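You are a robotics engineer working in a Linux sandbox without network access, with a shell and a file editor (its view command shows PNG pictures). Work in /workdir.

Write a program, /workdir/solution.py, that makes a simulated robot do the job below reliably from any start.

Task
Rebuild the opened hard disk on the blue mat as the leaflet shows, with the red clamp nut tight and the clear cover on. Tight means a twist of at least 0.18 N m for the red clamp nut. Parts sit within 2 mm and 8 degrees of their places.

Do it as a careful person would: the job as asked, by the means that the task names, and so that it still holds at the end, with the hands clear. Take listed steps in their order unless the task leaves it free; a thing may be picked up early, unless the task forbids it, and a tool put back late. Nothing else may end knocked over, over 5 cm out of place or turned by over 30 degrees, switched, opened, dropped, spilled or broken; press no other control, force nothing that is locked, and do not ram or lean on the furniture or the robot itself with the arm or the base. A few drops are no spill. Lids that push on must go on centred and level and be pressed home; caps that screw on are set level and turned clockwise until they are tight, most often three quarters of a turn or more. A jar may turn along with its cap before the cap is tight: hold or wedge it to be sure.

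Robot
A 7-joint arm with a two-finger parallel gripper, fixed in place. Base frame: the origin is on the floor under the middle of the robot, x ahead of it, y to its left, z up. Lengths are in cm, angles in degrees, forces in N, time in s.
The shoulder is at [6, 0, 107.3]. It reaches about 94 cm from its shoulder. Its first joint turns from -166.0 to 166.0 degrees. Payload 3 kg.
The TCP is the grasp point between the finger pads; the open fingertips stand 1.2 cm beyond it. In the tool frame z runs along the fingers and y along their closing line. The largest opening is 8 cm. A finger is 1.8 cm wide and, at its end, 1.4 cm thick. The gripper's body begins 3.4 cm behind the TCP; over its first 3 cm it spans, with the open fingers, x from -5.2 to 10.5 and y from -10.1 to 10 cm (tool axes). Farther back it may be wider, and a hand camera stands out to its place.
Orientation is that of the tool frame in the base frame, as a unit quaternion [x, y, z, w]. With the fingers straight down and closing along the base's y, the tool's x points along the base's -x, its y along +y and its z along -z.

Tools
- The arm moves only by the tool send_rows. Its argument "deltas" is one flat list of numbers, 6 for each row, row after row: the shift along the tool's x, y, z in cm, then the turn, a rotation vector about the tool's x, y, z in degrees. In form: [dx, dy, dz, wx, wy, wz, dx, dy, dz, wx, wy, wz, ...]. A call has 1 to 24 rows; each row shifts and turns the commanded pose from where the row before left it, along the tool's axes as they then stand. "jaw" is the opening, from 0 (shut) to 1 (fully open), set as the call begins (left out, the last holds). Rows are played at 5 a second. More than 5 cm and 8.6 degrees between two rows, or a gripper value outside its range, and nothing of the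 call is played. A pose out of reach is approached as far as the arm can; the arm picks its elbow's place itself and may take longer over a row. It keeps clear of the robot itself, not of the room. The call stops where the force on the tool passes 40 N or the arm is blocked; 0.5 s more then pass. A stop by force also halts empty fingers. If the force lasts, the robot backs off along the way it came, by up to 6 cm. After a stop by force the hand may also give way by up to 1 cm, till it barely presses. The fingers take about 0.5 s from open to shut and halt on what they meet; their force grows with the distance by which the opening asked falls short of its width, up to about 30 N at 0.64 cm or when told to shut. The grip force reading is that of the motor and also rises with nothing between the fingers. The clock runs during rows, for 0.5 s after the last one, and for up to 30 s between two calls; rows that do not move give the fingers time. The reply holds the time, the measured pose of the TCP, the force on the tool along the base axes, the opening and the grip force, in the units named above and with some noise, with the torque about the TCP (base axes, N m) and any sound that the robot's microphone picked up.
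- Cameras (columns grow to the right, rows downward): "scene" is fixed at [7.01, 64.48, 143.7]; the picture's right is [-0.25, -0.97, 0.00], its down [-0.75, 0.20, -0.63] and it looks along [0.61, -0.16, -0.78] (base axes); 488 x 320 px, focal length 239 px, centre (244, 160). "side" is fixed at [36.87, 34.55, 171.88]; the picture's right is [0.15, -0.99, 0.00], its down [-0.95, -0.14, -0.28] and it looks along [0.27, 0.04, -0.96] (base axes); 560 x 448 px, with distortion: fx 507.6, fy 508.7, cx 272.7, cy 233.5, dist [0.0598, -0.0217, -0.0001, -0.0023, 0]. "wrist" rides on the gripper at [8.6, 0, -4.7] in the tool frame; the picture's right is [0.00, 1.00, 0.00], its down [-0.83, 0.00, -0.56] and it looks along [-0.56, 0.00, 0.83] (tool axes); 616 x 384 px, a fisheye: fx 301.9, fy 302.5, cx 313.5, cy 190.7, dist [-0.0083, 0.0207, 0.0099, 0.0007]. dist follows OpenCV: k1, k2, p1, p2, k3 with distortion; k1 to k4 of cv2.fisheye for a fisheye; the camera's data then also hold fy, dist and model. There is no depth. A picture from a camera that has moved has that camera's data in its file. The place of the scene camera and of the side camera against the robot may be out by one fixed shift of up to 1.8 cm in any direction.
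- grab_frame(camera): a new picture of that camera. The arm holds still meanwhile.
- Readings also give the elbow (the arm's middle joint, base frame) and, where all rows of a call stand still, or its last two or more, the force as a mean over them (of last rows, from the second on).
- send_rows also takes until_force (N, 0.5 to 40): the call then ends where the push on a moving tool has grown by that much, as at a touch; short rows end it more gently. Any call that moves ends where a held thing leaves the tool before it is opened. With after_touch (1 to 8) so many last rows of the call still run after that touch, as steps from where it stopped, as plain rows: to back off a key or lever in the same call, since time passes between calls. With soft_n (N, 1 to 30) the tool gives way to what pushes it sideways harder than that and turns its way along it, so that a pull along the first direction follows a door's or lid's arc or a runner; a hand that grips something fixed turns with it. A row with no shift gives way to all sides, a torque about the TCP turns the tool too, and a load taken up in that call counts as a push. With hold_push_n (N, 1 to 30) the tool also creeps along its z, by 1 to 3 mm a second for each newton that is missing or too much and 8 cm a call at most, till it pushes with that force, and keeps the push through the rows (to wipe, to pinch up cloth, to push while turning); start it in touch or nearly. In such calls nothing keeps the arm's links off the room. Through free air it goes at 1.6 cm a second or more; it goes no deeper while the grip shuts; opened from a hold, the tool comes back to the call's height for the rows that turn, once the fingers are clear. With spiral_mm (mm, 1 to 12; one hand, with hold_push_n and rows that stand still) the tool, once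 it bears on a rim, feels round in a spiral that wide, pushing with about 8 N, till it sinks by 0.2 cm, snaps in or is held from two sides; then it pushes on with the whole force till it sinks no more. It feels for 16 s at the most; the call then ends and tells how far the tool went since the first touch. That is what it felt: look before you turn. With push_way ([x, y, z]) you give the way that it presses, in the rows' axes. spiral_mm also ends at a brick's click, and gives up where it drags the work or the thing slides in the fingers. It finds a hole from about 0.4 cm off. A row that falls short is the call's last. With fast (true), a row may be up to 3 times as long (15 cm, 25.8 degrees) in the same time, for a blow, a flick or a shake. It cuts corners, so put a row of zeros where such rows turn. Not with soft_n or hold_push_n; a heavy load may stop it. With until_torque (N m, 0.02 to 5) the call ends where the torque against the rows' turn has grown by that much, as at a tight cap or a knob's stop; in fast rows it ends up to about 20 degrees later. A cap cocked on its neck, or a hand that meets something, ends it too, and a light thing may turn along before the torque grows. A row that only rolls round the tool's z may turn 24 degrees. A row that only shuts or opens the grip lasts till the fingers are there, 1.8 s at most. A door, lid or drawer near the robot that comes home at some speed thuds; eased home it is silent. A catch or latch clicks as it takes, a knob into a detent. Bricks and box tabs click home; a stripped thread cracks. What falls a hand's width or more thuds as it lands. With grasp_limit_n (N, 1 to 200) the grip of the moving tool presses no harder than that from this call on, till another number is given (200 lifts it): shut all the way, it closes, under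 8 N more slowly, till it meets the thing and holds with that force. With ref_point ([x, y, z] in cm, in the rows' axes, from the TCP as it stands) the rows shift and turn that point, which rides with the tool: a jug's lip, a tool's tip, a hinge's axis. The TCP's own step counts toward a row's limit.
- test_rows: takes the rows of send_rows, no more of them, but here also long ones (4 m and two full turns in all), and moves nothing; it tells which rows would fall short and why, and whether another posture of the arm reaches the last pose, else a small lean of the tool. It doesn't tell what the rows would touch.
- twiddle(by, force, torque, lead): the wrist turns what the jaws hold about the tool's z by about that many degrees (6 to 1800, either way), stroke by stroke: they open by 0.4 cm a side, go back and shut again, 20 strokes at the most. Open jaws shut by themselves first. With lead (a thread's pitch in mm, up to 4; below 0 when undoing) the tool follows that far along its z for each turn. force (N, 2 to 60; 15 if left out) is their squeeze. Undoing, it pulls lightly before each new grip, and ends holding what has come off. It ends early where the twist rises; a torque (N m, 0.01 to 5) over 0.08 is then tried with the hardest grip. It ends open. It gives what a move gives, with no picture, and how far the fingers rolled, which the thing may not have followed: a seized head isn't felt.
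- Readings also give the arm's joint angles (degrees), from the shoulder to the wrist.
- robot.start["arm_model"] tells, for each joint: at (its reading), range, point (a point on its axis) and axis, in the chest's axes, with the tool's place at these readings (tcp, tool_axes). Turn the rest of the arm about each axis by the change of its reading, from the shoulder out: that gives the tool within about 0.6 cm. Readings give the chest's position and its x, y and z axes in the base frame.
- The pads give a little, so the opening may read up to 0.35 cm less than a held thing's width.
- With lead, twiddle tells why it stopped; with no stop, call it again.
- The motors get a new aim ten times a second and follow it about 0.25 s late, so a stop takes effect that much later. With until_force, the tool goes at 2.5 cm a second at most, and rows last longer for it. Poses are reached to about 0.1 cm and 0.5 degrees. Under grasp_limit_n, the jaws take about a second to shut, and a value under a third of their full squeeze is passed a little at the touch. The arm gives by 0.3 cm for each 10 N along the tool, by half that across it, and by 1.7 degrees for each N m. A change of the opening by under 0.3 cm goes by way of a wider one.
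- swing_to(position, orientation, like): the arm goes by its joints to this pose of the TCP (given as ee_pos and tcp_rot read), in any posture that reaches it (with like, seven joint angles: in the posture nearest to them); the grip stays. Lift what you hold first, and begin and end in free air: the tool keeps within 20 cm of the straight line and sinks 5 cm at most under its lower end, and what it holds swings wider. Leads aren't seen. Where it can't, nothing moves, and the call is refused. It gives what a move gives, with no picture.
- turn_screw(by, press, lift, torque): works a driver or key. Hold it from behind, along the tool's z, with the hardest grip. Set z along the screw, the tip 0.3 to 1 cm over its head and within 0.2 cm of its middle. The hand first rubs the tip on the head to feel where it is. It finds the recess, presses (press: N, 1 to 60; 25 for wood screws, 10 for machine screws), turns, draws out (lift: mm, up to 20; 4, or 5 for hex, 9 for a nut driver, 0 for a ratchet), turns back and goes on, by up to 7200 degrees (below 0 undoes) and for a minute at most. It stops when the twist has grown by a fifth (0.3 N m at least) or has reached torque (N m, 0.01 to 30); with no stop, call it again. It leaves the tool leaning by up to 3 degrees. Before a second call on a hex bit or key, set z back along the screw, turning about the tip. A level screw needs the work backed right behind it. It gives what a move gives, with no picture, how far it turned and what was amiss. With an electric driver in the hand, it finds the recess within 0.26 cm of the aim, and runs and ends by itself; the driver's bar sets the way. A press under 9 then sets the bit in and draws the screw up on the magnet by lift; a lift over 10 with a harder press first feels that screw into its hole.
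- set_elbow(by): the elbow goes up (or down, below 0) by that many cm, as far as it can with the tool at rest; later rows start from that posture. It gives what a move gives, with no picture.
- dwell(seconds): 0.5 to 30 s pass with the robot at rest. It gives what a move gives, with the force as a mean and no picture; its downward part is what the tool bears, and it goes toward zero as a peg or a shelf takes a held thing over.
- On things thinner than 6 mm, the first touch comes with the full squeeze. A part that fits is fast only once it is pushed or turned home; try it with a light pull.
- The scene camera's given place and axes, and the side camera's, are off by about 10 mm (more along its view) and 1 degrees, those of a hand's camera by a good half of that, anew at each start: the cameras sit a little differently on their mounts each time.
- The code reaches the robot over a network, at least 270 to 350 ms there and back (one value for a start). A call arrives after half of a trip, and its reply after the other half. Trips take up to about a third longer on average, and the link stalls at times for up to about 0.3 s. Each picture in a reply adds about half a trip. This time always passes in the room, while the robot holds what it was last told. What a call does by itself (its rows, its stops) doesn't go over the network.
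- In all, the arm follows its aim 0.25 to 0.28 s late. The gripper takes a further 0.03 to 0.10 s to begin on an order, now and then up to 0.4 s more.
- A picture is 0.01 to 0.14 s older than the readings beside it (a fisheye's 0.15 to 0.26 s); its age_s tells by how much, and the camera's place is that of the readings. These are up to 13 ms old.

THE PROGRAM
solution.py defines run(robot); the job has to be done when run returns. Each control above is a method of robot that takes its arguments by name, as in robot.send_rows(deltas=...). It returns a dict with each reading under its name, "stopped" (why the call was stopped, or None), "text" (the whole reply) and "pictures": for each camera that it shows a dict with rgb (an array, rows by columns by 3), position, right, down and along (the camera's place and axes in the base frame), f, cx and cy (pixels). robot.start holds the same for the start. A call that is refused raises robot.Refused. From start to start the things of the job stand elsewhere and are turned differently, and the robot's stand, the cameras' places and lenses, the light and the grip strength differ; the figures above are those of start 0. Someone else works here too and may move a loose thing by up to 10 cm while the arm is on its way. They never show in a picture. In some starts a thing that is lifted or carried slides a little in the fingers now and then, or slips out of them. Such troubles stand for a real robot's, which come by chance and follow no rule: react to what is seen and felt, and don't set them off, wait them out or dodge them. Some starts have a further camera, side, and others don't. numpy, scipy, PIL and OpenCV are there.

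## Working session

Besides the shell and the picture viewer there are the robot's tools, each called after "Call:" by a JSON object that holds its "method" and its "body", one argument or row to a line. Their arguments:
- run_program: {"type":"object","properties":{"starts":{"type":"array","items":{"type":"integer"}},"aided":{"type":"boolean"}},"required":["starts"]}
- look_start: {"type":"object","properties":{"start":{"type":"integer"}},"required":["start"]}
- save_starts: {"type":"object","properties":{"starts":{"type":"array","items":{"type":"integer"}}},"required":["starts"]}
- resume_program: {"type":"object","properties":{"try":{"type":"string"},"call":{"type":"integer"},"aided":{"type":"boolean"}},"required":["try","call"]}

Start 0 reads:
clock: 0.0
ee_pos: [40.54, 23.43, 100.09]
tcp_rot: [0.0, 1.0, 0.0, 0.0]
force: [-1.2, 0.3, 0.6]
ft_torque: [0.02, -0.01, -0.02]
finger_gap: 7.98
grip_force: 0.1
joint angles: [34.1, -17.0, 0.0, 148.3, 0.0, 48.7, 34.1]
elbow: [4.91, -0.87, 140.09]
chest position: [0.01, -0.01, 107.3]
chest axes: [[1.0, 0.0, 0.0], [0.0, 1.0, 0.0], [0.0, 0.0, 1.0]]
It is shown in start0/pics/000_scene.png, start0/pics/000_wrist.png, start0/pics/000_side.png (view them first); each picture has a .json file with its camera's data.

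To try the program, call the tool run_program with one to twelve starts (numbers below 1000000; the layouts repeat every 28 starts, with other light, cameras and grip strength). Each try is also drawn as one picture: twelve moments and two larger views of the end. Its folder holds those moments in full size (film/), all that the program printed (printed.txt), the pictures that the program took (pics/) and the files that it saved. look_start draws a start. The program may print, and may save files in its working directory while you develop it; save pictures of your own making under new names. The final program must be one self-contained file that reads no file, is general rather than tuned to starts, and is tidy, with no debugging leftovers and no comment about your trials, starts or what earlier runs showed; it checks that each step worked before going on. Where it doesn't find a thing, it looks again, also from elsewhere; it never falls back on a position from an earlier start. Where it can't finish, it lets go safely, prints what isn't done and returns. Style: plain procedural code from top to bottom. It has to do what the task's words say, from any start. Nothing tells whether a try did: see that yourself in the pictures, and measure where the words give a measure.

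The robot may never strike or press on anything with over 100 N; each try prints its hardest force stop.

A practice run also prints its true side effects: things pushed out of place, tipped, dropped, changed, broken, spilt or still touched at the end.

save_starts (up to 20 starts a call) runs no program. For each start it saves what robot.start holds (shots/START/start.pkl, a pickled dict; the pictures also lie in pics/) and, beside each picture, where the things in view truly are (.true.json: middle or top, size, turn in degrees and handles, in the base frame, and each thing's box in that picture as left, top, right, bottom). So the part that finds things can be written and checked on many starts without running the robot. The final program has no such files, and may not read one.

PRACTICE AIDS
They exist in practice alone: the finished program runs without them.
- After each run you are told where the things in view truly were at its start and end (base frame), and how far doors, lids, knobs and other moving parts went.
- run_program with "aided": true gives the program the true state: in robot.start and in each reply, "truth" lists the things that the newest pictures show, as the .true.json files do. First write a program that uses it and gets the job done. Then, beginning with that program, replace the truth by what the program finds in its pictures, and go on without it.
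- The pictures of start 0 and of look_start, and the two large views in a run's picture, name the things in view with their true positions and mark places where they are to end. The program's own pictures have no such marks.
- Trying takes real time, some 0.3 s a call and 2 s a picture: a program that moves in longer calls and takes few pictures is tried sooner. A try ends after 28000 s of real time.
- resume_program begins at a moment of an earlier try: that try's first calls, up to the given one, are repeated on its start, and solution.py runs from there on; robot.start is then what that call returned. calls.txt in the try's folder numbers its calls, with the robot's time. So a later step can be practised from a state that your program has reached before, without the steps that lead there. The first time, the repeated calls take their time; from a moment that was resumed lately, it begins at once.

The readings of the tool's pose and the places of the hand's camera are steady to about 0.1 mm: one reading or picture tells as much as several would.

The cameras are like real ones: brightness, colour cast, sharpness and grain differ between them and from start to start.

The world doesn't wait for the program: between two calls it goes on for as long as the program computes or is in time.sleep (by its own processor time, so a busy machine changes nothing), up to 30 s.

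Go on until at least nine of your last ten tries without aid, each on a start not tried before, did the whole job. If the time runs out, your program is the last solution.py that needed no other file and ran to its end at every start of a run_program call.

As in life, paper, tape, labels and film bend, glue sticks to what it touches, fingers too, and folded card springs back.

```bash
cd /workdir; ls -laR . | head -50; for f in start0/pics/*.json; do echo $f; cat $f; echo; done; python3 -c "import cv2, numpy, scipy; print(cv2.__version__, numpy.__version__, scipy.__version__)"; nproc; free -g
```

```text
.:
total 16
drwxr-xr-x  4 agent agent 4096 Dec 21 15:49 .
drwxr-xr-x 22 root  root  4096 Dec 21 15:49 ..
drwxr-xr-x  2 agent agent 4096 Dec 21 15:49 pics
drwxr-xr-x  3 agent agent 4096 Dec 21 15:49 start0

./pics:
total 8
drwxr-xr-x 2 agent agent 4096 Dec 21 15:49 .
drwxr-xr-x 4 agent agent 4096 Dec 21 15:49 ..

./start0:
total 12
drwxr-xr-x 3 agent agent 4096 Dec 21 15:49 .
drwxr-xr-x 4 agent agent 4096 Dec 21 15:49 ..
drwxr-xr-x 2 agent agent 4096 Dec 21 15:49 pics

./start0/pics:
total 1012
drwxr-xr-x 2 agent agent   4096 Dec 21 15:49 .
drwxr-xr-x 3 agent agent   4096 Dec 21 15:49 ..
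-rw-r--r-- 1 agent agent    195 Jan  1  1970 000_scene.json
-rw-r--r-- 1 agent agent 261402 Jan  1  1970 000_scene.png
-rw-r--r-- 1 agent agent    274 Jan  1  1970 000_side.json
-rw-r--r-- 1 agent agent 407324 Jan  1  1970 000_side.png
-rw-r--r-- 1 agent agent    271 Jan  1  1970 000_wrist.json
-rw-r--r-- 1 agent agent 340908 Jan  1  1970 000_wrist.png
start0/pics/000_scene.json
{"position": [7.01, 64.48, 143.7], "right": [-0.2515, -0.9678, 0.0], "down": [-0.7527, 0.1956, -0.6287], "along": [0.6085, -0.1581, -0.7777], "f": 239.0, "cx": 244.0, "cy": 160.0, "age_s": 0.088}
start0/pics/000_side.json
{"position": [36.87, 34.55, 171.88], "right": [0.1509, -0.9885, 0.0], "down": [-0.9498, -0.145, -0.2772], "along": [0.274, 0.0418, -0.9608], "f": 507.6, "cx": 272.7, "cy": 233.5, "fy": 508.7, "dist": [0.0598, -0.0217, -0.0001, -0.0023, 0], "model": "radial", "age_s": 0.084}
start0/pics/000_wrist.json
{"position": [31.93, 23.53, 104.74], "right": [0.0009, 1.0, -0.0008], "down": [0.8267, -0.0003, 0.5626], "along": [0.5626, -0.0012, -0.8267], "f": 301.9, "cx": 313.5, "cy": 190.7, "fy": 302.5, "dist": [-0.0083, 0.0207, 0.0099, 0.0007], "model": "fisheye", "age_s": 0.162}
4.12.0 2.3.5 1.16.1
2
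               total        used        free      shared  buff/cache   available
Mem:               3           0           3           0           0           3
Swap:              0           0           0
```

View /workdir/start0/pics/000_scene.png

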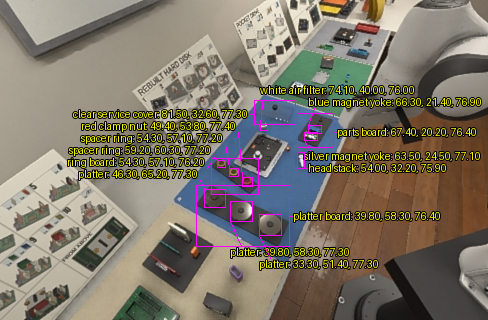

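View /workdir/start0/pics/000_wrist.png

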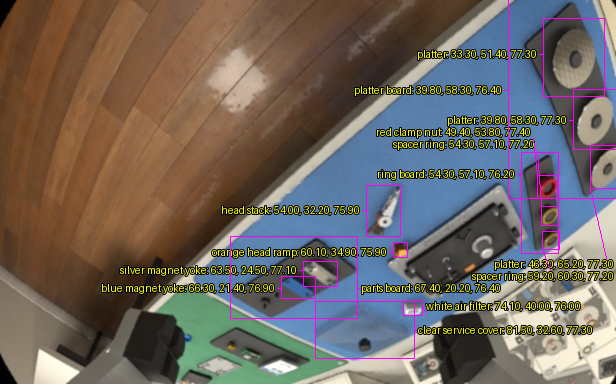

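View /workdir/start0/pics/000_side.png

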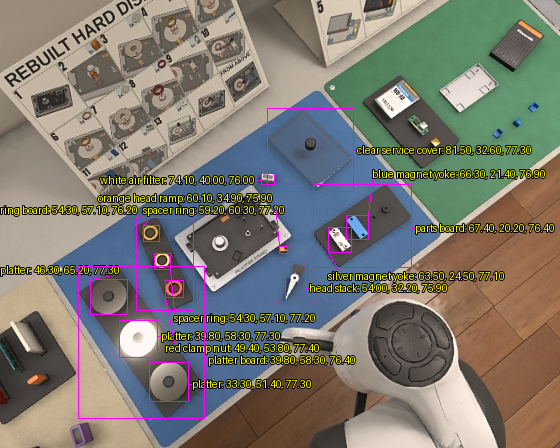

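Call:
{"method": "save_starts", "body": {
  "starts": [0,1,2,3,4,5,6,7,8,9,10,11,12,13]
}}

```text
shots/0: start.pkl, pics/000_scene.true.json, pics/000_wrist.true.json, pics/000_side.true.json
shots/1: start.pkl, pics/000_scene.true.json, pics/000_wrist.true.json, pics/000_side.true.json
shots/2: start.pkl, pics/000_scene.true.json, pics/000_wrist.true.json, pics/000_side.true.json
shots/3: start.pkl, pics/000_scene.true.json, pics/000_wrist.true.json, pics/000_side.true.json
shots/4: start.pkl, pics/000_scene.true.json, pics/000_wrist.true.json, pics/000_side.true.json
shots/5: start.pkl, pics/000_scene.true.json, pics/000_wrist.true.json, pics/000_side.true.json
shots/6: start.pkl, pics/000_scene.true.json, pics/000_wrist.true.json, pics/000_side.true.json
shots/7: start.pkl, pics/000_scene.true.json, pics/000_wrist.true.json, pics/000_side.true.json
shots/8: start.pkl, pics/000_scene.true.json, pics/000_wrist.true.json, pics/000_side.true.json
shots/9: start.pkl, pics/000_scene.true.json, pics/000_wrist.true.json, pics/000_side.true.json
shots/10: start.pkl, pics/000_scene.true.json, pics/000_wrist.true.json, pics/000_side.true.json
shots/11: start.pkl, pics/000_scene.true.json, pics/000_wrist.true.json, pics/000_side.true.json
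shots/12: start.pkl, pics/000_scene.true.json, pics/000_wrist.true.json, pics/000_side.true.json
shots/13: start.pkl, pics/000_scene.true.json, pics/000_wrist.true.json, pics/000_side.true.json
```

Call:
{"method": "look_start", "body": {
  "start": 1
}}

```text
clock: 0.0
ee_pos: [47.73, 5.63, 103.51]
tcp_rot: [0.0, 1.0, 0.0, 0.0]
force: [-0.2, -0.1, -0.2]
ft_torque: [0.01, -0.01, 0.0]
finger_gap: 8.03
grip_force: 0.1
joint angles: [7.2, -19.4, 0.5, 145.0, 0.2, 54.4, 7.6]
elbow: [3.0, -0.24, 140.02]
chest position: [-0.01, 0.01, 107.29]
chest axes: [[1.0, 0.0, 0.0], [0.0, 1.0, 0.0], [0.0, 0.0, 1.0]]
pictures: runs/002_start1/pics/000_scene.png, runs/002_start1/pics/000_wrist.png, runs/002_start1/pics/000_side.png
```

```bash
cd /workdir; ls -R shots/0; cat shots/0/pics/000_side.true.json; echo; cat shots/0/pics/000_wrist.true.json; python3 -c "
import pickle
d=pickle.load(open('shots/0/start.pkl','rb'))
for k,v in d.items():
    if k!='pictures': print(k,':',v)
print({k:{kk:(vv if kk!='rgb' else vv.shape) for kk,vv in v.items()} for k,v in d['pictures'].items()})
"
```

```text
shots/0:
pics
start.pkl

shots/0/pics:
000_scene.json
000_scene.png
000_scene.true.json
000_side.json
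000_side.png
000_side.true.json
000_wrist.json
000_wrist.png
000_wrist.true.json
{"time_s": 0.0, "things": [{"name": "platter", "centre": [46.3, 65.2, 77.3], "size": [6.5, 6.5, 0.1], "yaw": -43.0, "tilt": 0, "foot_top_z": [77.2, 77.3], "box": [90, 279, 127, 314]}, {"name": "spacer ring", "centre": [59.2, 60.3, 77.2], "size": [2.9, 2.9, 0.4], "yaw": -56.0, "tilt": 0, "foot_top_z": [77.0, 77.4], "box": [143, 225, 159, 241]}, {"name": "platter", "centre": [39.8, 58.3, 77.3], "size": [6.5, 6.5, 0.1], "yaw": -43.0, "tilt": 0, "foot_top_z": [77.2, 77.3], "box": [119, 320, 157, 357]}, {"name": "spacer ring", "centre": [54.3, 57.1, 77.2], "size": [2.9, 2.9, 0.4], "yaw": -56.0, "tilt": 0, "foot_top_z": [77.0, 77.4], "box": [154, 253, 170, 269]}, {"name": "platter", "centre": [33.3, 51.4, 77.3], "size": [6.5, 6.5, 0.1], "yaw": -43.0, "tilt": 0, "foot_top_z": [77.2, 77.3], "box": [149, 362, 188, 401]}, {"name": "orange head ramp", "centre": [60.1, 34.9, 75.9], "size": [1.4, 1.0, 1.5], "yaw": -79.0, "tilt": 0, "foot_top_z": [75.2, 76.7], "box": [279, 246, 287, 253]}, {"name": "silver magnet yoke", "centre": [63.5, 24.5, 77.1], "size": [2.0, 4.6, 1.0], "yaw": -47.0, "tilt": 0, "foot_top_z": [76.6, 77.6], "box": [328, 227, 351, 252]}, {"name": "head stack", "centre": [54.0, 32.2, 75.9], "size": [7.4, 2.3, 1.4], "yaw": -15.0, "tilt": 0, "foot_top_z": [75.2, 76.6], "box": [285, 263, 305, 301]}, {"name": "blue magnet yoke", "centre": [66.3, 21.4, 76.9], "size": [2.0, 4.6, 0.6], "yaw": -47.0, "tilt": 0, "foot_top_z": [76.6, 77.1], "box": [346, 215, 368, 239]}, {"name": "white air filter", "centre": [74.1, 40.0, 76.0], "size": [2.6, 1.4, 1.6], "yaw": -91.0, "tilt": 0, "foot_top_z": [75.2, 76.8], "box": [261, 173, 274, 184]}, {"name": "clear service cover", "centre": [81.5, 32.6, 77.3], "size":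 [14.7, 10.2, 4.3], "yaw": -129.0, "tilt": 0, "foot_top_z": [75.2, 79.4], "box": [267, 108, 353, 191]}, {"name": "red clamp nut", "centre": [49.4, 53.8, 77.4], "size": [3.0, 3.0, 0.8], "yaw": -56.0, "tilt": 0, "foot_top_z": [77.0, 77.7], "box": [165, 280, 183, 297]}, {"name": "parts board", "centre": [67.4, 20.2, 76.4], "size": [18.0, 8.4, 2.4], "yaw": -47.0, "tilt": 0, "foot_top_z": [75.2, 77.6], "box": [313, 184, 411, 267]}, {"name": "platter board", "centre": [39.8, 58.3, 76.4], "size": [8.4, 28.0, 2.4], "yaw": -43.0, "tilt": 0, "foot_top_z": [75.2, 77.6], "box": [78, 266, 204, 418]}, {"name": "ring board", "centre": [54.3, 57.1, 76.2], "size": [4.6, 18.0, 2.1], "yaw": -56.0, "tilt": 0, "foot_top_z": [75.2, 77.3], "box": [136, 217, 193, 310]}]}
{"time_s": 0.0, "things": [{"name": "platter", "centre": [46.3, 65.2, 77.3], "size": [6.5, 6.5, 0.1], "yaw": -43.0, "tilt": 0, "foot_top_z": [77.2, 77.3], "box": [590, 145, 623, 188]}, {"name": "spacer ring", "centre": [59.2, 60.3, 77.2], "size": [2.9, 2.9, 0.4], "yaw": -56.0, "tilt": 0, "foot_top_z": [77.0, 77.4], "box": [542, 231, 559, 249]}, {"name": "platter", "centre": [39.8, 58.3, 77.3], "size": [6.5, 6.5, 0.1], "yaw": -43.0, "tilt": 0, "foot_top_z": [77.2, 77.3], "box": [573, 89, 617, 149]}, {"name": "spacer ring", "centre": [54.3, 57.1, 77.2], "size": [2.9, 2.9, 0.4], "yaw": -56.0, "tilt": 0, "foot_top_z": [77.0, 77.4], "box": [541, 206, 558, 225]}, {"name": "platter", "centre": [33.3, 51.4, 77.3], "size": [6.5, 6.5, 0.1], "yaw": -43.0, "tilt": 0, "foot_top_z": [77.2, 77.3], "box": [543, 18, 604, 96]}, {"name": "orange head ramp", "centre": [60.1, 34.9, 75.9], "size": [1.4, 1.0, 1.5], "yaw": -79.0, "tilt": 0, "foot_top_z": [75.2, 76.7], "box": [393, 242, 407, 257]}, {"name": "silver magnet yoke", "centre": [63.5, 24.5,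 77.1], "size": [2.0, 4.6, 1.0], "yaw": -47.0, "tilt": 0, "foot_top_z": [76.6, 77.6], "box": [303, 261, 337, 286]}, {"name": "head stack", "centre": [54.0, 32.2, 75.9], "size": [7.4, 2.3, 1.4], "yaw": -15.0, "tilt": 0, "foot_top_z": [75.2, 76.6], "box": [366, 185, 400, 236]}, {"name": "blue magnet yoke", "centre": [66.3, 21.4, 76.9], "size": [2.0, 4.6, 0.6], "yaw": -47.0, "tilt": 0, "foot_top_z": [76.6, 77.1], "box": [281, 276, 315, 298]}, {"name": "white air filter", "centre": [74.1, 40.0, 76.0], "size": [2.6, 1.4, 1.6], "yaw": -91.0, "tilt": 0, "foot_top_z": [75.2, 76.8], "box": [403, 301, 422, 315]}, {"name": "clear service cover", "centre": [81.5, 32.6, 77.3], "size": [14.7, 10.2, 4.3], "yaw": -129.0, "tilt": 0, "foot_top_z": [75.2, 79.4], "box": [315, 301, 414, 358]}, {"name": "red clamp nut", "centre": [49.4, 53.8, 77.4], "size": [3.0, 3.0, 0.8], "yaw": -56.0, "tilt": 0, "foot_top_z": [77.0, 77.7], "box": [537, 175, 557, 198]}, {"name": "parts board", "centre": [67.4, 20.2, 76.4], "size": [18.0, 8.4, 2.4], "yaw": -47.0, "tilt": 0, "foot_top_z": [75.2, 77.6], "box": [230, 236, 357, 318]}, {"name": "platter board", "centre": [39.8, 58.3, 76.4], "size": [8.4, 28.0, 2.4], "yaw": -43.0, "tilt": 0, "foot_top_z": [75.2, 77.6], "box": [508, -18, 623, 198]}, {"name": "ring board", "centre": [54.3, 57.1, 76.2], "size": [4.6, 18.0, 2.1], "yaw": -56.0, "tilt": 0, "foot_top_z": [75.2, 77.3], "box": [521, 152, 558, 253]}]}stopped : None
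text : clock: 0.0
ee_pos: [40.54, 23.43, 100.09]
tcp_rot: [0.0, 1.0, 0.0, 0.0]
force: [-1.2, 0.3, 0.6]
ft_torque: [0.02, -0.01, -0.02]
finger_gap: 7.98
grip_force: 0.1
joint angles: [34.1, -17.0, 0.0, 148.3, 0.0, 48.7, 34.1]
elbow: [4.91, -0.87, 140.09]
chest position: [0.01, -0.01, 107.3]
chest axes: [[1.0, 0.0, 0.0], [0.0, 1.0, 0.0], [0.0, 0.0, 1.0]]
clock : 0.0
ee_pos : [40.54, 23.43, 100.09]
tcp_rot : [0.0, 1.0, 0.0, 0.0]
force : [-1.2, 0.3, 0.6]
ft_torque : [0.02, -0.01, -0.02]
finger_gap : 7.98
grip_force : 0.1
joint angles : [34.1, -17.0, 0.0, 148.3, 0.0, 48.7, 34.1]
elbow : [4.91, -0.87, 140.09]
chest position : [0.01, -0.01, 107.3]
chest axes : [[1.0, 0.0, 0.0], [0.0, 1.0, 0.0], [0.0, 0.0, 1.0]]
arm_model : {'at': [34.12, -17.02, 0.03, 148.31, 0.01, 48.7, 34.14], 'range': [[-164.0, 164.0], [-99.0, 99.0], [-164.0, 164.0], [6.0, 174.0], [-164.0, 164.0], [-33.0, 179.0], [-209.0, 119.0]], 'point': [[6.0, 0.0, 0.0], [6.0, 0.0, 0.0], [-1.66, -5.19, 30.22], [4.87, -0.76, 32.63], [33.26, 18.49, 13.49], [33.26, 18.49, 13.49], [40.54, 23.43, 2.79]], 'axis': [[0.0, 0.0, 1.0], [-0.5609, 0.8279, 0.0], [-0.2423, -0.1642, 0.9562], [-0.5614, 0.8276, -0.0002], [0.6219, 0.4217, -0.6598], [-0.5613, 0.8276, -0.0001], [0.0002, 0.0, -1.0]], 'slides': [False, False, False, False, False, False, False], 'tcp': [40.54, 23.43, -7.21], 'tool_axes': [[-1.0, 0.0, -0.0002], [0.0, 1.0, 0.0], [0.0002, 0.0, -1.0]]}
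{'scene': {'position': array([  7.01,  64.48, 143.7 ]), 'right': array([-0.2515, -0.9678,  0.    ]), 'down': array([-0.7527,  0.1956, -0.6287]), 'along': array([ 0.6085, -0.1581, -0.7777]), 'f': 239.0, 'cx': 244.0, 'cy': 160.0, 'age_s': 0.088, 'rgb': (320, 488, 3)}, 'wrist': {'position': array([ 31.93,  23.53, 104.74]), 'right': array([ 9.e-04,  1.e+00, -8.e-04]), 'down': array([ 8.267e-01, -3.000e-04,  5.626e-01]), 'along': array([ 0.5626, -0.0012, -0.8267]), 'f': 301.9, 'cx': 313.5, 'cy': 190.7, 'fy': 302.5, 'dist': array([-0.0083,  0.0207,  0.0099,  0.0007]), 'model': 'fisheye', 'age_s': 0.162, 'rgb': (384, 616, 3)}, 'side': {'position': array([ 36.87,  34.55, 171.88]), 'right': array([ 0.1509, -0.9885,  0.    ]), 'down': array([-0.9498, -0.145 , -0.2772]), 'along': array([ 0.274 ,  0.0418, -0.9608]), 'f': 507.6, 'cx': 272.7, 'cy': 233.5, 'fy': 508.7, 'dist': array([ 0.0598, -0.0217, -0.0001, -0.0023,  0.    ]), 'model': 'radial', 'age_s': 0.084, 'rgb': (448, 560, 3)}}
```

View /workdir/runs/002_start1/pics/000_side.png

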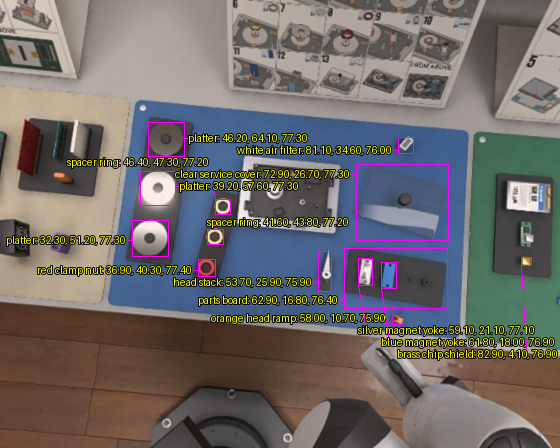

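View /workdir/runs/002_start1/pics/000_wrist.png

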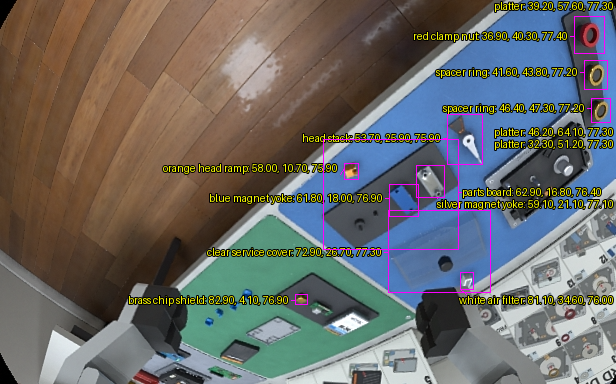

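Call:
{"method": "save_starts", "body": {
  "starts": [14,15,16,17,18,19,20,21,22,23,24,25,26,27]
}}

```text
shots/14: start.pkl, pics/000_scene.true.json, pics/000_wrist.true.json, pics/000_side.true.json
shots/15: start.pkl, pics/000_scene.true.json, pics/000_wrist.true.json, pics/000_side.true.json
shots/16: start.pkl, pics/000_scene.true.json, pics/000_wrist.true.json, pics/000_side.true.json
shots/17: start.pkl, pics/000_scene.true.json, pics/000_wrist.true.json, pics/000_side.true.json
shots/18: start.pkl, pics/000_scene.true.json, pics/000_wrist.true.json, pics/000_side.true.json
shots/19: start.pkl, pics/000_scene.true.json, pics/000_wrist.true.json, pics/000_side.true.json
shots/20: start.pkl, pics/000_scene.true.json, pics/000_wrist.true.json, pics/000_side.true.json
shots/21: start.pkl, pics/000_scene.true.json, pics/000_wrist.true.json, pics/000_side.true.json
shots/22: start.pkl, pics/000_scene.true.json, pics/000_wrist.true.json, pics/000_side.true.json
shots/23: start.pkl, pics/000_scene.true.json, pics/000_wrist.true.json, pics/000_side.true.json
shots/24: start.pkl, pics/000_scene.true.json, pics/000_wrist.true.json, pics/000_side.true.json
shots/25: start.pkl, pics/000_scene.true.json, pics/000_wrist.true.json, pics/000_side.true.json
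shots/26: start.pkl, pics/000_scene.true.json, pics/000_wrist.true.json, pics/000_side.true.json
shots/27: start.pkl, pics/000_scene.true.json, pics/000_wrist.true.json, pics/000_side.true.json
```

```bash
cd /workdir; mkdir -p tmp; python3 -c "
import cv2, numpy as np
ims=[cv2.imread(f'shots/{i}/pics/000_scene.png') for i in range(12)]
print([i.shape for i in ims])
ims=[cv2.resize(i,(488,320)) for i in ims]
cv2.imwrite('tmp/m.png',np.vstack([np.hstack(ims[i*3:i*3+3]) for i in range(4)]))
im=cv2.imread('shots/0/pics/000_side.png')
cv2.imwrite('tmp/a.png',cv2.resize(im,None,fx=2.5,fy=2.5,interpolation=cv2.INTER_CUBIC))
"
```

```text
[(320, 488, 3), (320, 488, 3), (320, 488, 3), (320, 488, 3), (320, 488, 3), (320, 488, 3), (320, 488, 3), (320, 488, 3), (320, 488, 3), (320, 488, 3), (320, 488, 3), (320, 488, 3)]
```

View /workdir/tmp/m.png

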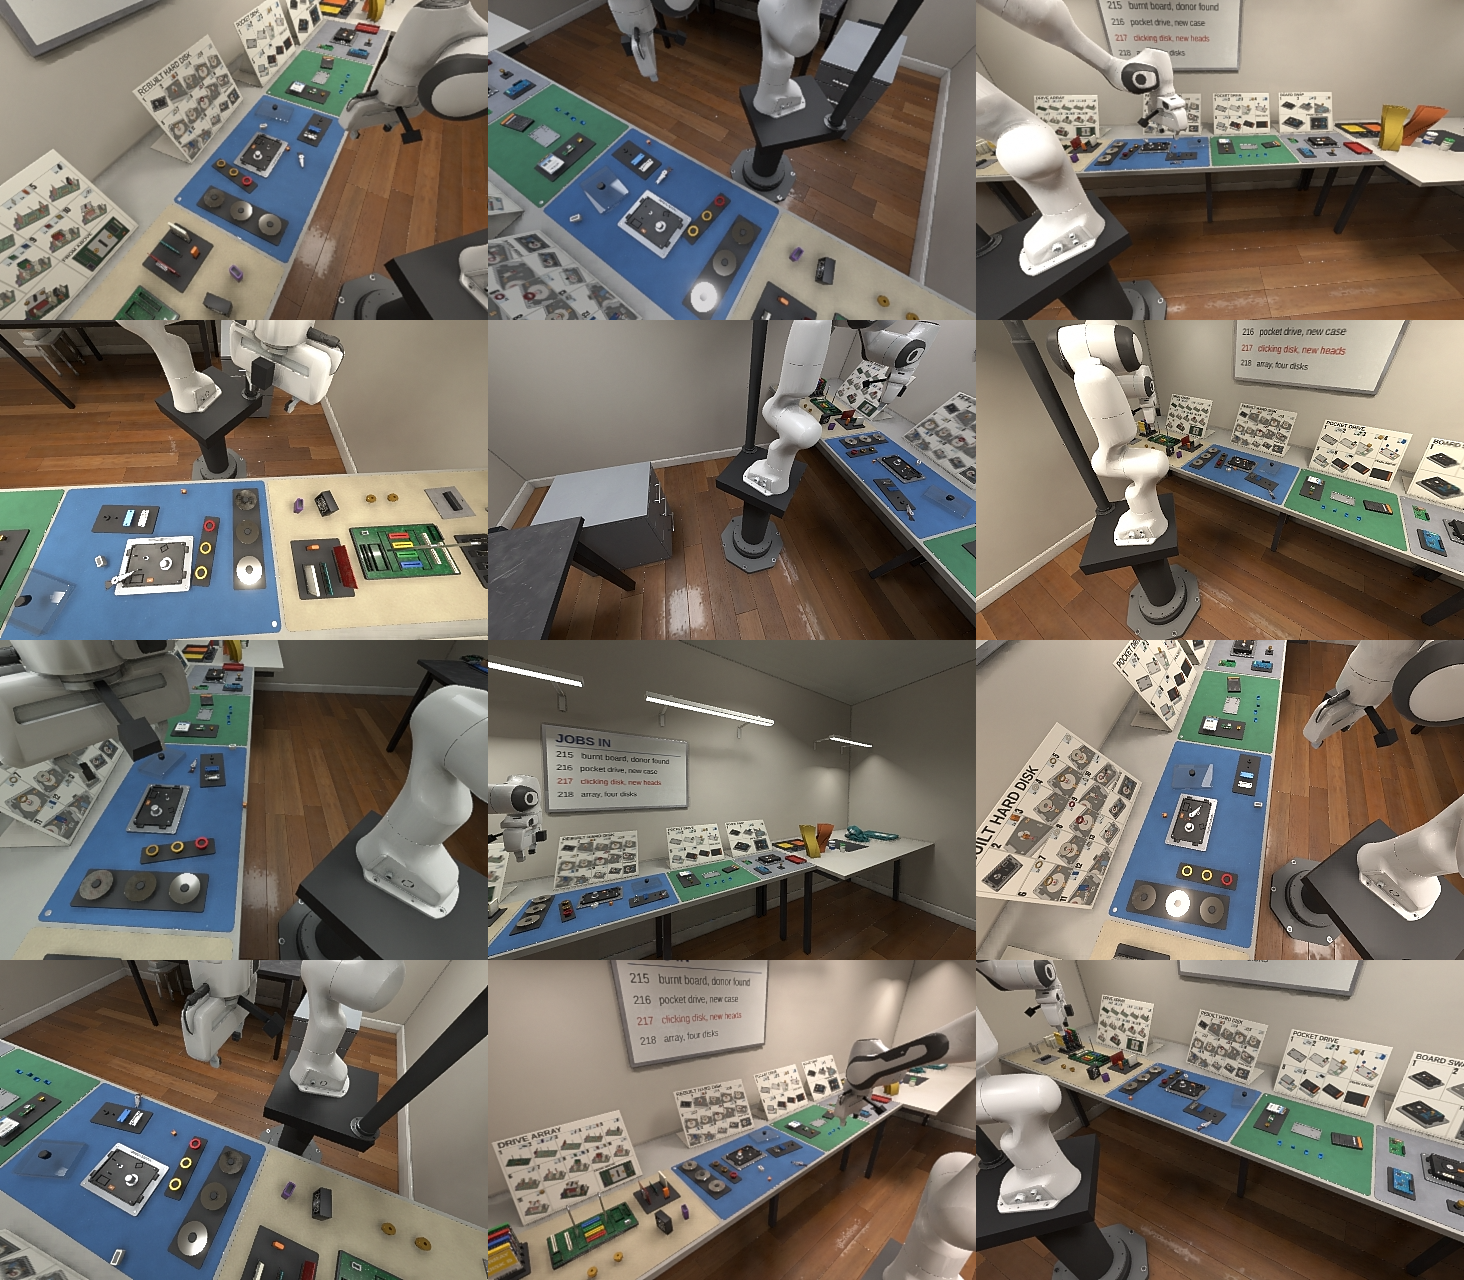

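View /workdir/tmp/a.png

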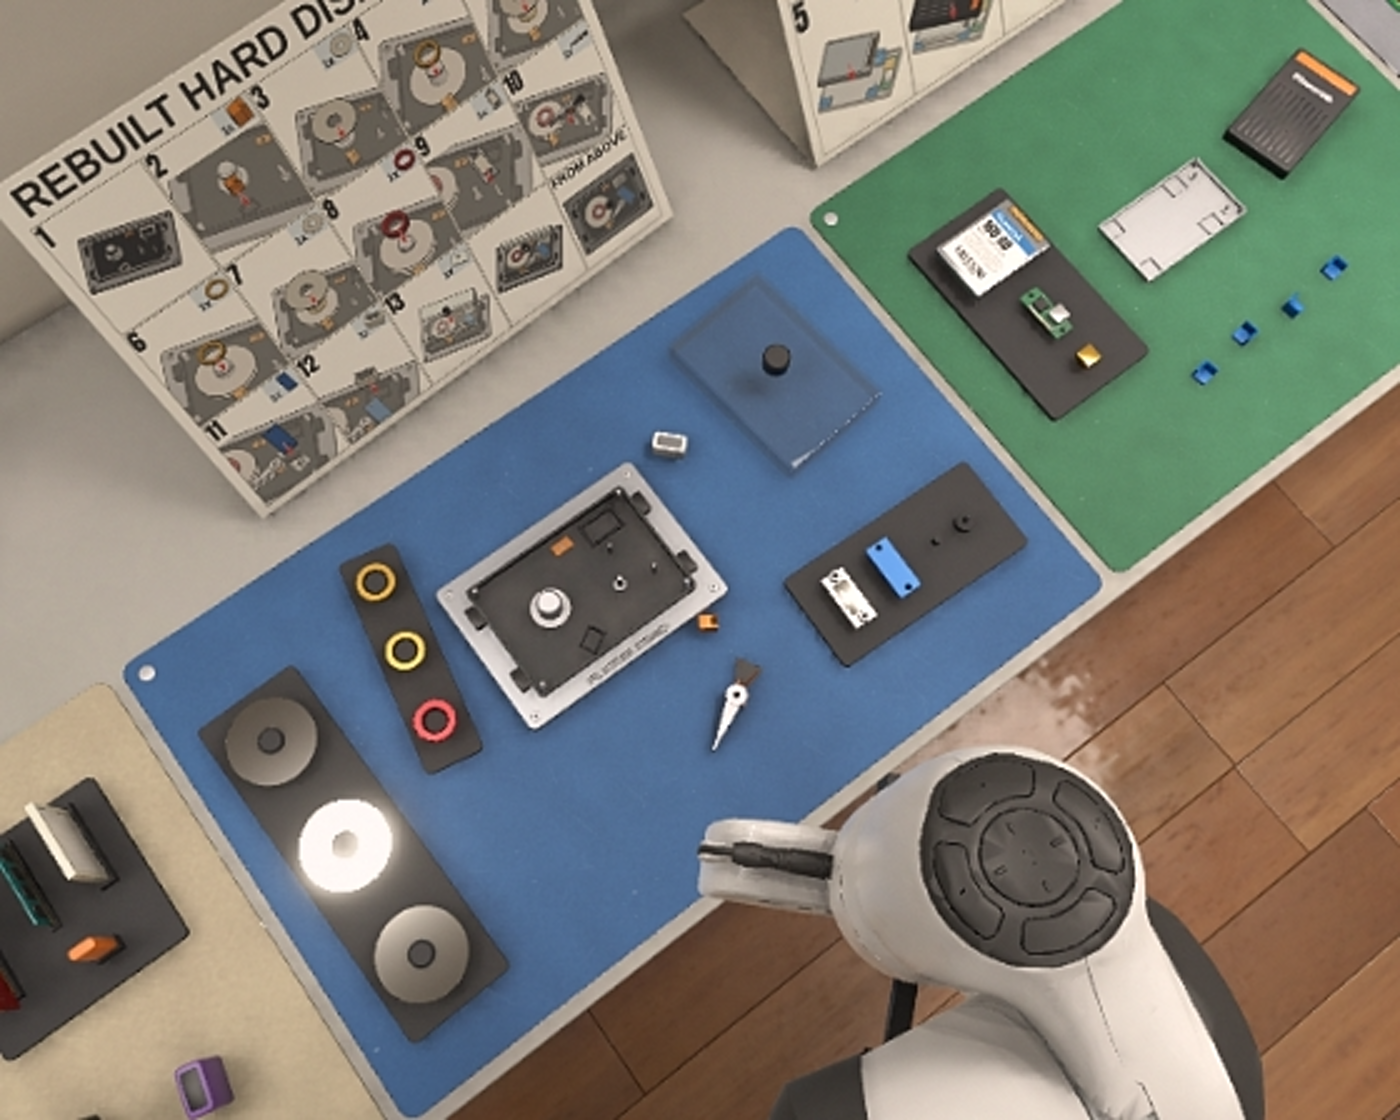

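```bash
cd /workdir; cat > tmp/lst.py <<'E'
import json,glob,pickle,numpy as np
for i in range(28):
    th={}
    for f in glob.glob(f'shots/{i}/pics/*.true.json'):
        for t in json.load(open(f))['things']:
            th[(t['name'],tuple(t['centre']))]=t
    d=pickle.load(open(f'shots/{i}/start.pkl','rb'))
    print(i,d['ee_pos'],d['tcp_rot'],d['chest position'],list(d['pictures']), 'wrist f',d['pictures']['wrist']['f'],d['pictures']['wrist']['rgb'].shape,d['pictures']['wrist'].get('model'))
    print('    ','; '.join(f"{k[0].replace('magnet ','').replace('service ','')} {t['centre'][0]},{t['centre'][1]},{t['centre'][2]} y{t['yaw']:.0f}"+(f" T{t['tilt']}" if t['tilt'] else '') for k,t in sorted(th.items()) if k[0] not in('platter','spacer ring','silver magnet yoke','blue magnet yoke','red clamp nut')))
E
python3 tmp/lst.py
```

```text
0 [40.54, 23.43, 100.09] [0.0, 1.0, 0.0, 0.0] [0.01, -0.01, 107.3] ['scene', 'wrist', 'side'] wrist f 301.9 (384, 616, 3) fisheye
     clear cover 81.5,32.6,77.3 y-129; head stack 54.0,32.2,75.9 y-15; orange head ramp 60.1,34.9,75.9 y-79; parts board 67.4,20.2,76.4 y-47; platter board 39.8,58.3,76.4 y-43; ring board 54.3,57.1,76.2 y-56; white air filter 74.1,40.0,76.0 y-91
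1 [47.73, 5.63, 103.51] [0.0, 1.0, 0.0, 0.0] [-0.01, 0.01, 107.29] ['scene', 'wrist', 'side'] wrist f 301.9 (384, 616, 3) fisheye
     brass chip shield 82.9,4.1,76.9 y-45; clear cover 72.9,26.7,77.3 y122; head stack 53.7,25.9,75.9 y-137; orange head ramp 58.0,10.7,75.9 y113; parts board 62.9,16.8,76.4 y-49; white air filter 81.1,34.6,76.0 y-171
2 [43.58, -4.04, 100.11] [0.0, 1.0, 0.0, 0.0] [0.0, -0.01, 107.3] ['scene', 'wrist', 'side'] wrist f 301.9 (384, 616, 3) fisheye
     clear cover 78.3,16.2,77.3 y147; head stack 54.8,9.4,75.9 y140; orange head ramp 65.8,25.3,75.9 y23; parts board 61.5,13.5,76.4 y-44; white air filter 58.8,47.7,76.0 y-80
3 [10.92, 45.28, 102.5] [0.0, 1.0, 0.0, 0.0] [-0.02, -0.01, 107.31] ['scene', 'wrist', 'side'] wrist f 301.9 (384, 616, 3) fisheye
     black fan 10.3,69.7,78.2 y-35; clear cover 78.6,29.4,77.3 y-64; head stack 61.7,41.5,77.5 y-22; orange boot stick 23.5,73.2,78.2 y-45; orange head ramp 36.0,33.9,75.9 y-47; platter board 31.8,57.5,76.4 y-46; purple cache battery 15.9,64.0,77.3 y-57; white air filter 63.8,33.4,76.0 y81
4 [34.7, 43.92, 103.17] [0.0, 1.0, 0.0, 0.0] [-0.0, -0.01, 107.3] ['scene', 'wrist', 'side'] wrist f 301.9 (384, 616, 3) fisheye
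     clear cover 74.5,26.7,77.3 y157; head stack 61.1,12.1,76.2 y-70 T8; orange boot stick 27.1,69.7,78.2 y-45; orange head ramp 45.7,39.3,75.9 y-96; platter board 39.2,57.2,76.4 y-47; purple cache battery 19.4,60.5,77.3 y-57; ring board 39.5,45.2,76.2 y-44; white air filter 65.6,50.3,76.0 y84
5 [11.0, 48.55, 103.12] [0.0, 1.0, 0.0, 0.0] [-0.0, 0.03, 107.3] ['scene', 'wrist', 'side'] wrist f 301.9 (384, 616, 3) fisheye
     black fan 17.3,62.6,78.2 y-35; clear cover 77.5,28.5,77.3 y43; head stack 66.7,5.7,75.9 y-91; orange boot stick 30.6,66.1,78.2 y-45; orange head ramp 55.4,33.0,75.9 y-55; purple cache battery 23.0,56.9,77.3 y-57; thumb nut 5.3,72.5,76.2 y-45; white air filter 51.0,32.8,76.0 y148
6 [36.8, 42.19, 108.3] [0.0, 1.0, 0.0, 0.0] [0.01, -0.0, 107.29] ['scene', 'wrist', 'side'] wrist f 301.9 (384, 616, 3) fisheye
     clear cover 75.8,23.5,77.3 y116; head stack 67.5,16.2,75.9 y130; orange boot stick 27.1,62.6,78.2 y-45; orange head ramp 42.0,15.5,75.7 y-45; platter board 38.2,49.1,76.4 y-44; purple cache battery 19.4,53.4,77.3 y-57; ring board 41.5,38.1,76.2 y-32; white air filter 67.2,-1.2,76.0 y-114
7 [10.92, 51.6, 106.23] [0.0, 1.0, 0.0, 0.0] [-0.02, -0.0, 107.31] ['scene', 'wrist', 'side'] wrist f 301.9 (384, 616, 3) fisheye
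     clear cover 52.7,71.2,77.3 y-174; head stack 59.3,55.3,76.5 y-125; orange boot stick -10.1,68.4,78.2 y0; orange head ramp 36.1,59.9,75.9 y63; platter board 7.1,69.5,76.4 y3; purple cache battery -9.0,56.5,77.3 y-12; ring board 18.8,64.2,76.2 y16; white air filter 29.4,61.7,76.0 y41
8 [38.94, 6.93, 105.59] [0.0, 1.0, 0.0, 0.0] [0.02, 0.01, 107.3] ['scene', 'wrist', 'side'] wrist f 301.9 (384, 616, 3) fisheye
     clear cover 65.4,32.5,77.3 y-124; head stack 51.8,40.1,77.0 y107 T3; orange head ramp 57.2,48.2,75.9 y58; parts board 55.7,14.6,76.4 y-46; white air filter 42.9,19.6,76.0 y-131
9 [23.53, 31.78, 102.3] [0.0, 1.0, 0.0, 0.0] [0.01, -0.0, 107.28] ['scene', 'wrist', 'side'] wrist f 301.9 (384, 616, 3) fisheye
     black fan -7.0,46.5,78.2 y10; clear cover 63.5,64.5,77.3 y-160; head stack 56.6,38.2,76.0 y-52 T5; orange head ramp 37.5,43.9,75.9 y-18; platter board 17.3,55.0,76.4 y0; purple cache battery 1.0,46.5,77.3 y-12; ring board 28.3,50.7,76.2 y7; white air filter 30.2,74.1,76.0 y-75
10 [42.04, -24.25, 104.13] [0.0, 1.0, 0.0, 0.0] [0.0, -0.0, 107.3] ['scene', 'wrist', 'side'] wrist f 301.9 (384, 616, 3) fisheye
     clear cover 86.2,-27.1,77.3 y-105; head stack 59.0,-21.5,75.9 y-149; orange head ramp 60.2,-3.0,75.9 y-73; parts board 72.0,-27.0,76.4 y-99; white air filter 67.6,-5.3,76.0 y-14
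11 [11.21, 54.0, 105.53] [0.0, 1.0, 0.001, 0.0] [0.0, 0.01, 107.29] ['scene', 'wrist', 'side'] wrist f 301.9 (384, 616, 3) fisheye
     black fan 13.8,66.1,78.2 y-35; clear cover 81.2,25.1,77.3 y-117; head stack 58.8,12.1,76.0 y-162 T5; orange boot stick 27.1,69.6,78.2 y-45; orange head ramp 30.7,40.0,75.9 y-141; purple cache battery 19.4,60.5,77.3 y-57; thumb nut 1.8,76.0,76.2 y-45; white air filter 59.2,52.4,76.0 y99
12 [41.77, 31.74, 102.55] [0.0, 1.0, 0.0, 0.0] [0.0, -0.0, 107.3] ['scene', 'wrist', 'side'] wrist f 301.9 (384, 616, 3) fisheye
     brass chip shield 68.7,11.2,76.9 y-45; clear cover 59.6,36.7,77.3 y132; green bridge board 72.3,14.7,77.0 y-45; head stack 41.9,23.5,75.9 y135; orange head ramp 31.7,44.2,75.9 y-36; parts board 49.9,24.4,76.4 y-45; ring board 30.1,56.9,76.2 y-45; white air filter 69.1,39.9,76.0 y-84
13 [23.17, 40.02, 104.35] [0.0, 1.0, 0.0, 0.0] [-0.0, 0.01, 107.29] ['scene', 'wrist', 'side'] wrist f 301.9 (384, 616, 3) fisheye
     black fan 13.8,66.1,78.2 y-35; clear cover 79.8,24.4,77.3 y103; head stack 67.2,35.0,75.9 y51 T180; orange boot stick 27.1,69.6,78.2 y-45; orange head ramp 51.2,17.3,75.9 y154; platter board 36.9,56.0,76.4 y-45; purple cache battery 19.4,60.5,77.3 y-57; white air filter 45.6,34.8,76.0 y-109
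14 [34.07, 34.77, 107.19] [0.0, 1.0, 0.0, 0.0] [0.03, 0.01, 107.28] ['scene', 'wrist', 'side'] wrist f 301.9 (384, 616, 3) fisheye
     black fan 20.9,66.1,78.2 y-35; clear cover 83.7,30.1,77.3 y134; head stack 68.9,45.8,77.1 y60 T22; orange head ramp 58.9,19.5,75.9 y146; platter board 46.4,58.1,76.4 y-48; purple cache battery 26.5,60.5,77.3 y-57; ring board 50.1,40.5,76.2 y-14; white air filter 38.7,34.3,76.0 y-127
15 [26.89, 33.58, 102.33] [0.0, 1.0, 0.0, 0.0] [-0.03, -0.01, 107.3] ['scene', 'wrist', 'side'] wrist f 301.9 (384, 616, 3) fisheye
     black fan 17.3,55.5,78.2 y-35; clear cover 83.1,16.2,77.3 y-138; head stack 71.3,22.1,75.9 y-134; orange head ramp 52.9,17.8,75.9 y177; platter board 40.3,43.6,76.4 y-45; purple cache battery 23.0,49.9,77.3 y-57; ring board 46.0,33.2,76.2 y-40; white air filter 67.5,36.2,76.0 y17
16 [35.44, 42.97, 100.52] [0.0, 1.0, 0.0, 0.0] [-0.0, -0.0, 107.3] ['scene', 'wrist', 'side'] wrist f 301.9 (384, 616, 3) fisheye
     clear cover 79.7,24.5,77.3 y137; head stack 57.1,22.2,75.9 y-150; orange boot stick 30.6,66.1,78.2 y-45; orange head ramp 26.8,44.0,75.9 y-71; platter board 41.4,52.7,76.4 y-45; purple cache battery 23.0,56.9,77.3 y-57; ring board 49.2,43.4,76.2 y-45; white air filter 79.0,37.4,76.0 y-122
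17 [36.89, 25.39, 108.02] [0.0, 1.0, 0.0, 0.0] [0.0, -0.0, 107.31] ['scene', 'wrist', 'side'] wrist f 301.9 (384, 616, 3) fisheye
     clear cover 79.6,23.6,77.3 y81; head stack 44.8,22.7,75.9 y-153; orange head ramp 65.1,30.0,75.9 y146; parts board 61.0,16.4,76.4 y-52; platter board 35.2,53.9,76.4 y-46; ring board 41.2,44.5,76.2 y-36; white air filter 62.6,45.5,76.0 y29
18 [47.5, 26.67, 107.26] [0.0, 1.0, 0.0, 0.0] [-0.02, 0.01, 107.3] ['scene', 'wrist', 'side'] wrist f 301.9 (384, 616, 3) fisheye
     clear cover 74.5,33.7,77.3 y-150; head stack 84.1,42.6,75.9 y124; orange head ramp 48.6,28.6,75.9 y-139; parts board 65.2,20.5,76.4 y-55; ring board 51.3,53.3,76.2 y-50; white air filter 47.9,35.3,76.0 y-123
19 [40.38, 26.88, 101.94] [0.0, 1.0, 0.0, 0.0] [0.01, -0.01, 107.31] ['scene', 'wrist', 'side'] wrist f 301.9 (384, 616, 3) fisheye
     clear cover 82.0,17.9,77.3 y148; head stack 54.1,8.8,75.9 y-80; orange head ramp 54.9,53.6,75.9 y164; parts board 66.7,12.8,76.4 y-38; platter board 34.6,46.6,76.4 y-47; purple cache battery 19.4,53.4,77.3 y-57; ring board 38.5,37.4,76.2 y-45; white air filter 68.1,24.4,76.0 y90
20 [22.95, 49.86, 109.97] [0.0, 1.0, 0.0, 0.0] [-0.01, -0.0, 107.3] ['scene', 'wrist', 'side'] wrist f 301.9 (384, 616, 3) fisheye
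     black fan 20.9,66.1,78.2 y-35; clear cover 82.1,28.3,77.3 y-9; head stack 63.7,14.5,75.9 y-103; orange boot stick 34.2,69.6,78.2 y-45; orange head ramp 49.8,40.5,75.9 y146; platter board 44.9,56.2,76.4 y-45; purple cache battery 26.5,60.5,77.3 y-57; white air filter 61.4,31.2,76.0 y15
21 [37.18, 10.46, 108.01] [0.0, 1.0, 0.0, 0.0] [0.02, 0.0, 107.28] ['scene', 'wrist', 'side'] wrist f 301.9 (384, 616, 3) fisheye
     brass chip shield 68.7,11.2,76.9 y-45; clear cover 33.6,39.1,77.3 y144; head stack 58.2,51.2,75.9 y108; orange head ramp 43.8,64.4,75.9 y152; parts board 56.5,33.7,76.4 y-34; white air filter 38.7,67.1,76.0 y-29
22 [16.71, 50.8, 100.77] [0.0, 1.0, 0.0, 0.0] [-0.0, 0.0, 107.32] ['scene', 'wrist', 'side'] wrist f 301.9 (384, 616, 3) fisheye
     black fan 13.8,73.2,78.2 y-35; clear cover 77.0,32.4,77.3 y-136; head stack 61.3,13.5,75.9 y118; orange head ramp 54.9,64.9,75.9 y-119; platter board 37.8,63.4,76.4 y-46; purple cache battery 19.4,67.5,77.3 y-57; ring board 40.4,50.7,76.2 y-61; white air filter 48.8,40.2,76.0 y98
23 [21.55, 45.22, 99.99] [0.0, 1.0, 0.0, 0.0] [0.01, -0.01, 107.31] ['scene', 'wrist', 'side'] wrist f 301.9 (384, 616, 3) fisheye
     black fan 24.4,62.6,78.2 y-35; clear cover 85.7,28.8,77.3 y-49; head stack 68.1,34.5,77.1 y118 T16; orange boot stick 37.7,66.1,78.2 y-45; orange head ramp 60.0,31.4,75.9 y105; platter board 46.6,50.6,76.4 y-43; purple cache battery 30.1,56.9,77.3 y-57; white air filter 63.7,48.4,76.0 y45
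24 [39.29, 31.09, 100.37] [0.0, 1.0, 0.0, 0.0] [-0.0, -0.01, 107.29] ['scene', 'wrist', 'side'] wrist f 301.9 (384, 616, 3) fisheye
     clear cover 89.7,25.7,77.3 y54 T1; head stack 59.2,16.6,75.9 y-92; orange boot stick 30.6,59.0,78.2 y-45; orange head ramp 57.6,6.8,75.9 y69; platter board 42.4,47.4,76.4 y-42; purple cache battery 23.0,49.9,77.3 y-57; ring board 46.8,36.4,76.2 y-40; white air filter 72.3,19.5,76.0 y-91
25 [41.92, 32.75, 106.89] [0.0, 1.0, 0.0, 0.0] [0.01, 0.01, 107.29] ['scene', 'wrist', 'side'] wrist f 301.9 (384, 616, 3) fisheye
     clear cover 82.9,28.1,77.3 y-154; head stack 88.9,14.2,75.9 y-166; orange boot stick 37.7,66.1,78.2 y-45; orange head ramp 56.1,24.4,75.9 y-133; platter board 50.2,54.4,76.4 y-45; purple cache battery 30.1,56.9,77.3 y-57; ring board 56.8,45.4,76.2 y-46; white air filter 80.6,11.3,76.0 y-119
26 [39.13, 27.59, 100.38] [0.0, 1.0, 0.0, 0.0] [0.02, -0.0, 107.29] ['scene', 'wrist', 'side'] wrist f 301.9 (384, 616, 3) fisheye
     clear cover 86.8,22.3,77.3 y144; head stack 60.8,11.6,75.9 y45; orange boot stick 37.7,59.0,78.2 y-45; orange head ramp 70.9,19.2,75.9 y-45; platter board 47.3,44.0,76.4 y-46; purple cache battery 30.1,49.9,77.3 y-57; ring board 52.9,33.6,76.2 y-41; white air filter 77.7,34.5,76.0 y6
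27 [18.98, 47.34, 107.24] [0.0, 1.0, 0.0, 0.0] [0.0, 0.0, 107.31] ['scene', 'wrist', 'side'] wrist f 301.9 (384, 616, 3) fisheye
     black fan 20.9,66.1,78.2 y-35; clear cover 82.6,31.1,77.3 y70; head stack 84.9,13.5,75.9 y149 T2; orange boot stick 34.2,69.6,78.2 y-45; orange head ramp 51.0,25.5,75.9 y-41; platter board 44.8,57.7,76.4 y-45; purple cache battery 26.5,60.5,77.3 y-57; white air filter 60.5,19.3,76.0 y-25
```

```bash
cd /workdir; cat > tmp/cam.py <<'E'
import numpy as np, cv2, json, pickle
def project(pic, P):
    P=np.asarray(P,float); d=P-np.asarray(pic['position'])
    x=d@np.asarray(pic['right']); y=d@np.asarray(pic['down']); z=d@np.asarray(pic['along'])
    k=pic.get('dist'); m=pic.get('model'); fx=pic['f']; fy=pic.get('fy',fx)
    if m=='fisheye':
        r=np.hypot(x,y)+1e-12; th=np.arctan2(r,z); t2=th*th
        td=th*(1+t2*(k[0]+t2*(k[1]+t2*(k[2]+t2*k[3]))))
        u=x/r*td; v=y/r*td
    else:
        z=np.where(z>1e-3,z,1e-3); u=x/z; v=y/z
        if k is not None:
            r2=np.minimum(u*u+v*v,3); s=1+r2*(k[0]+r2*(k[1]+r2*k[4]))
            u,v=u*s+2*k[2]*u*v+k[3]*(r2+2*u*u), v*s+k[2]*(r2+2*v*v)+2*k[3]*u*v
    return np.stack([fx*u+pic['cx'],fy*v+pic['cy']],-1)
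def ortho(pic,c,yaw,w,h,res,z):
    a=np.radians(yaw); ex=np.array([np.cos(a),np.sin(a),0]); ey=np.array([-np.sin(a),np.cos(a),0])
    U,V=np.meshgrid((np.arange(int(w/res))+.5)*res-w/2,h/2-(np.arange(int(h/res))+.5)*res)
    P=np.array([c[0],c[1],z])+U[...,None]*ex+V[...,None]*ey
    uv=project(pic,P).astype(np.float32)
    return cv2.remap(pic['rgb'],uv[...,0],uv[...,1],cv2.INTER_CUBIC)
def load(png):
    p=json.load(open(png[:-4]+'.json')); p['rgb']=cv2.imread(png)[...,::-1].copy(); return p
def save(n,im): cv2.imwrite(n,im[...,::-1])
def truth(i):
    import glob
    th={}
    for f in glob.glob(f'/workdir/shots/{i}/pics/*.true.json'):
        for t in json.load(open(f))['things']: th[(t['name'],tuple(t['centre']))]=t
    return list(th.values())
E
cat > tmp/o.py <<'E'
import sys; sys.path.insert(0,'tmp')
from cam import *
out=[]
for i in range(28):
    p=load(f'shots/{i}/pics/000_side.png')
    o=ortho(p,(50,30),-90,110,90,0.25,75.5)
    cv2.putText(o,str(i),(5,25),0,1,(255,255,0),2)
    out.append(o)
save('tmp/m.png',np.vstack([np.hstack(out[i*4:i*4+4]) for i in range(4)]))
save('tmp/m2.png',np.vstack([np.hstack(out[i*4:i*4+4]) for i in range(4,7)]))
E
python3 tmp/o.py
```

```text
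(no output)
```

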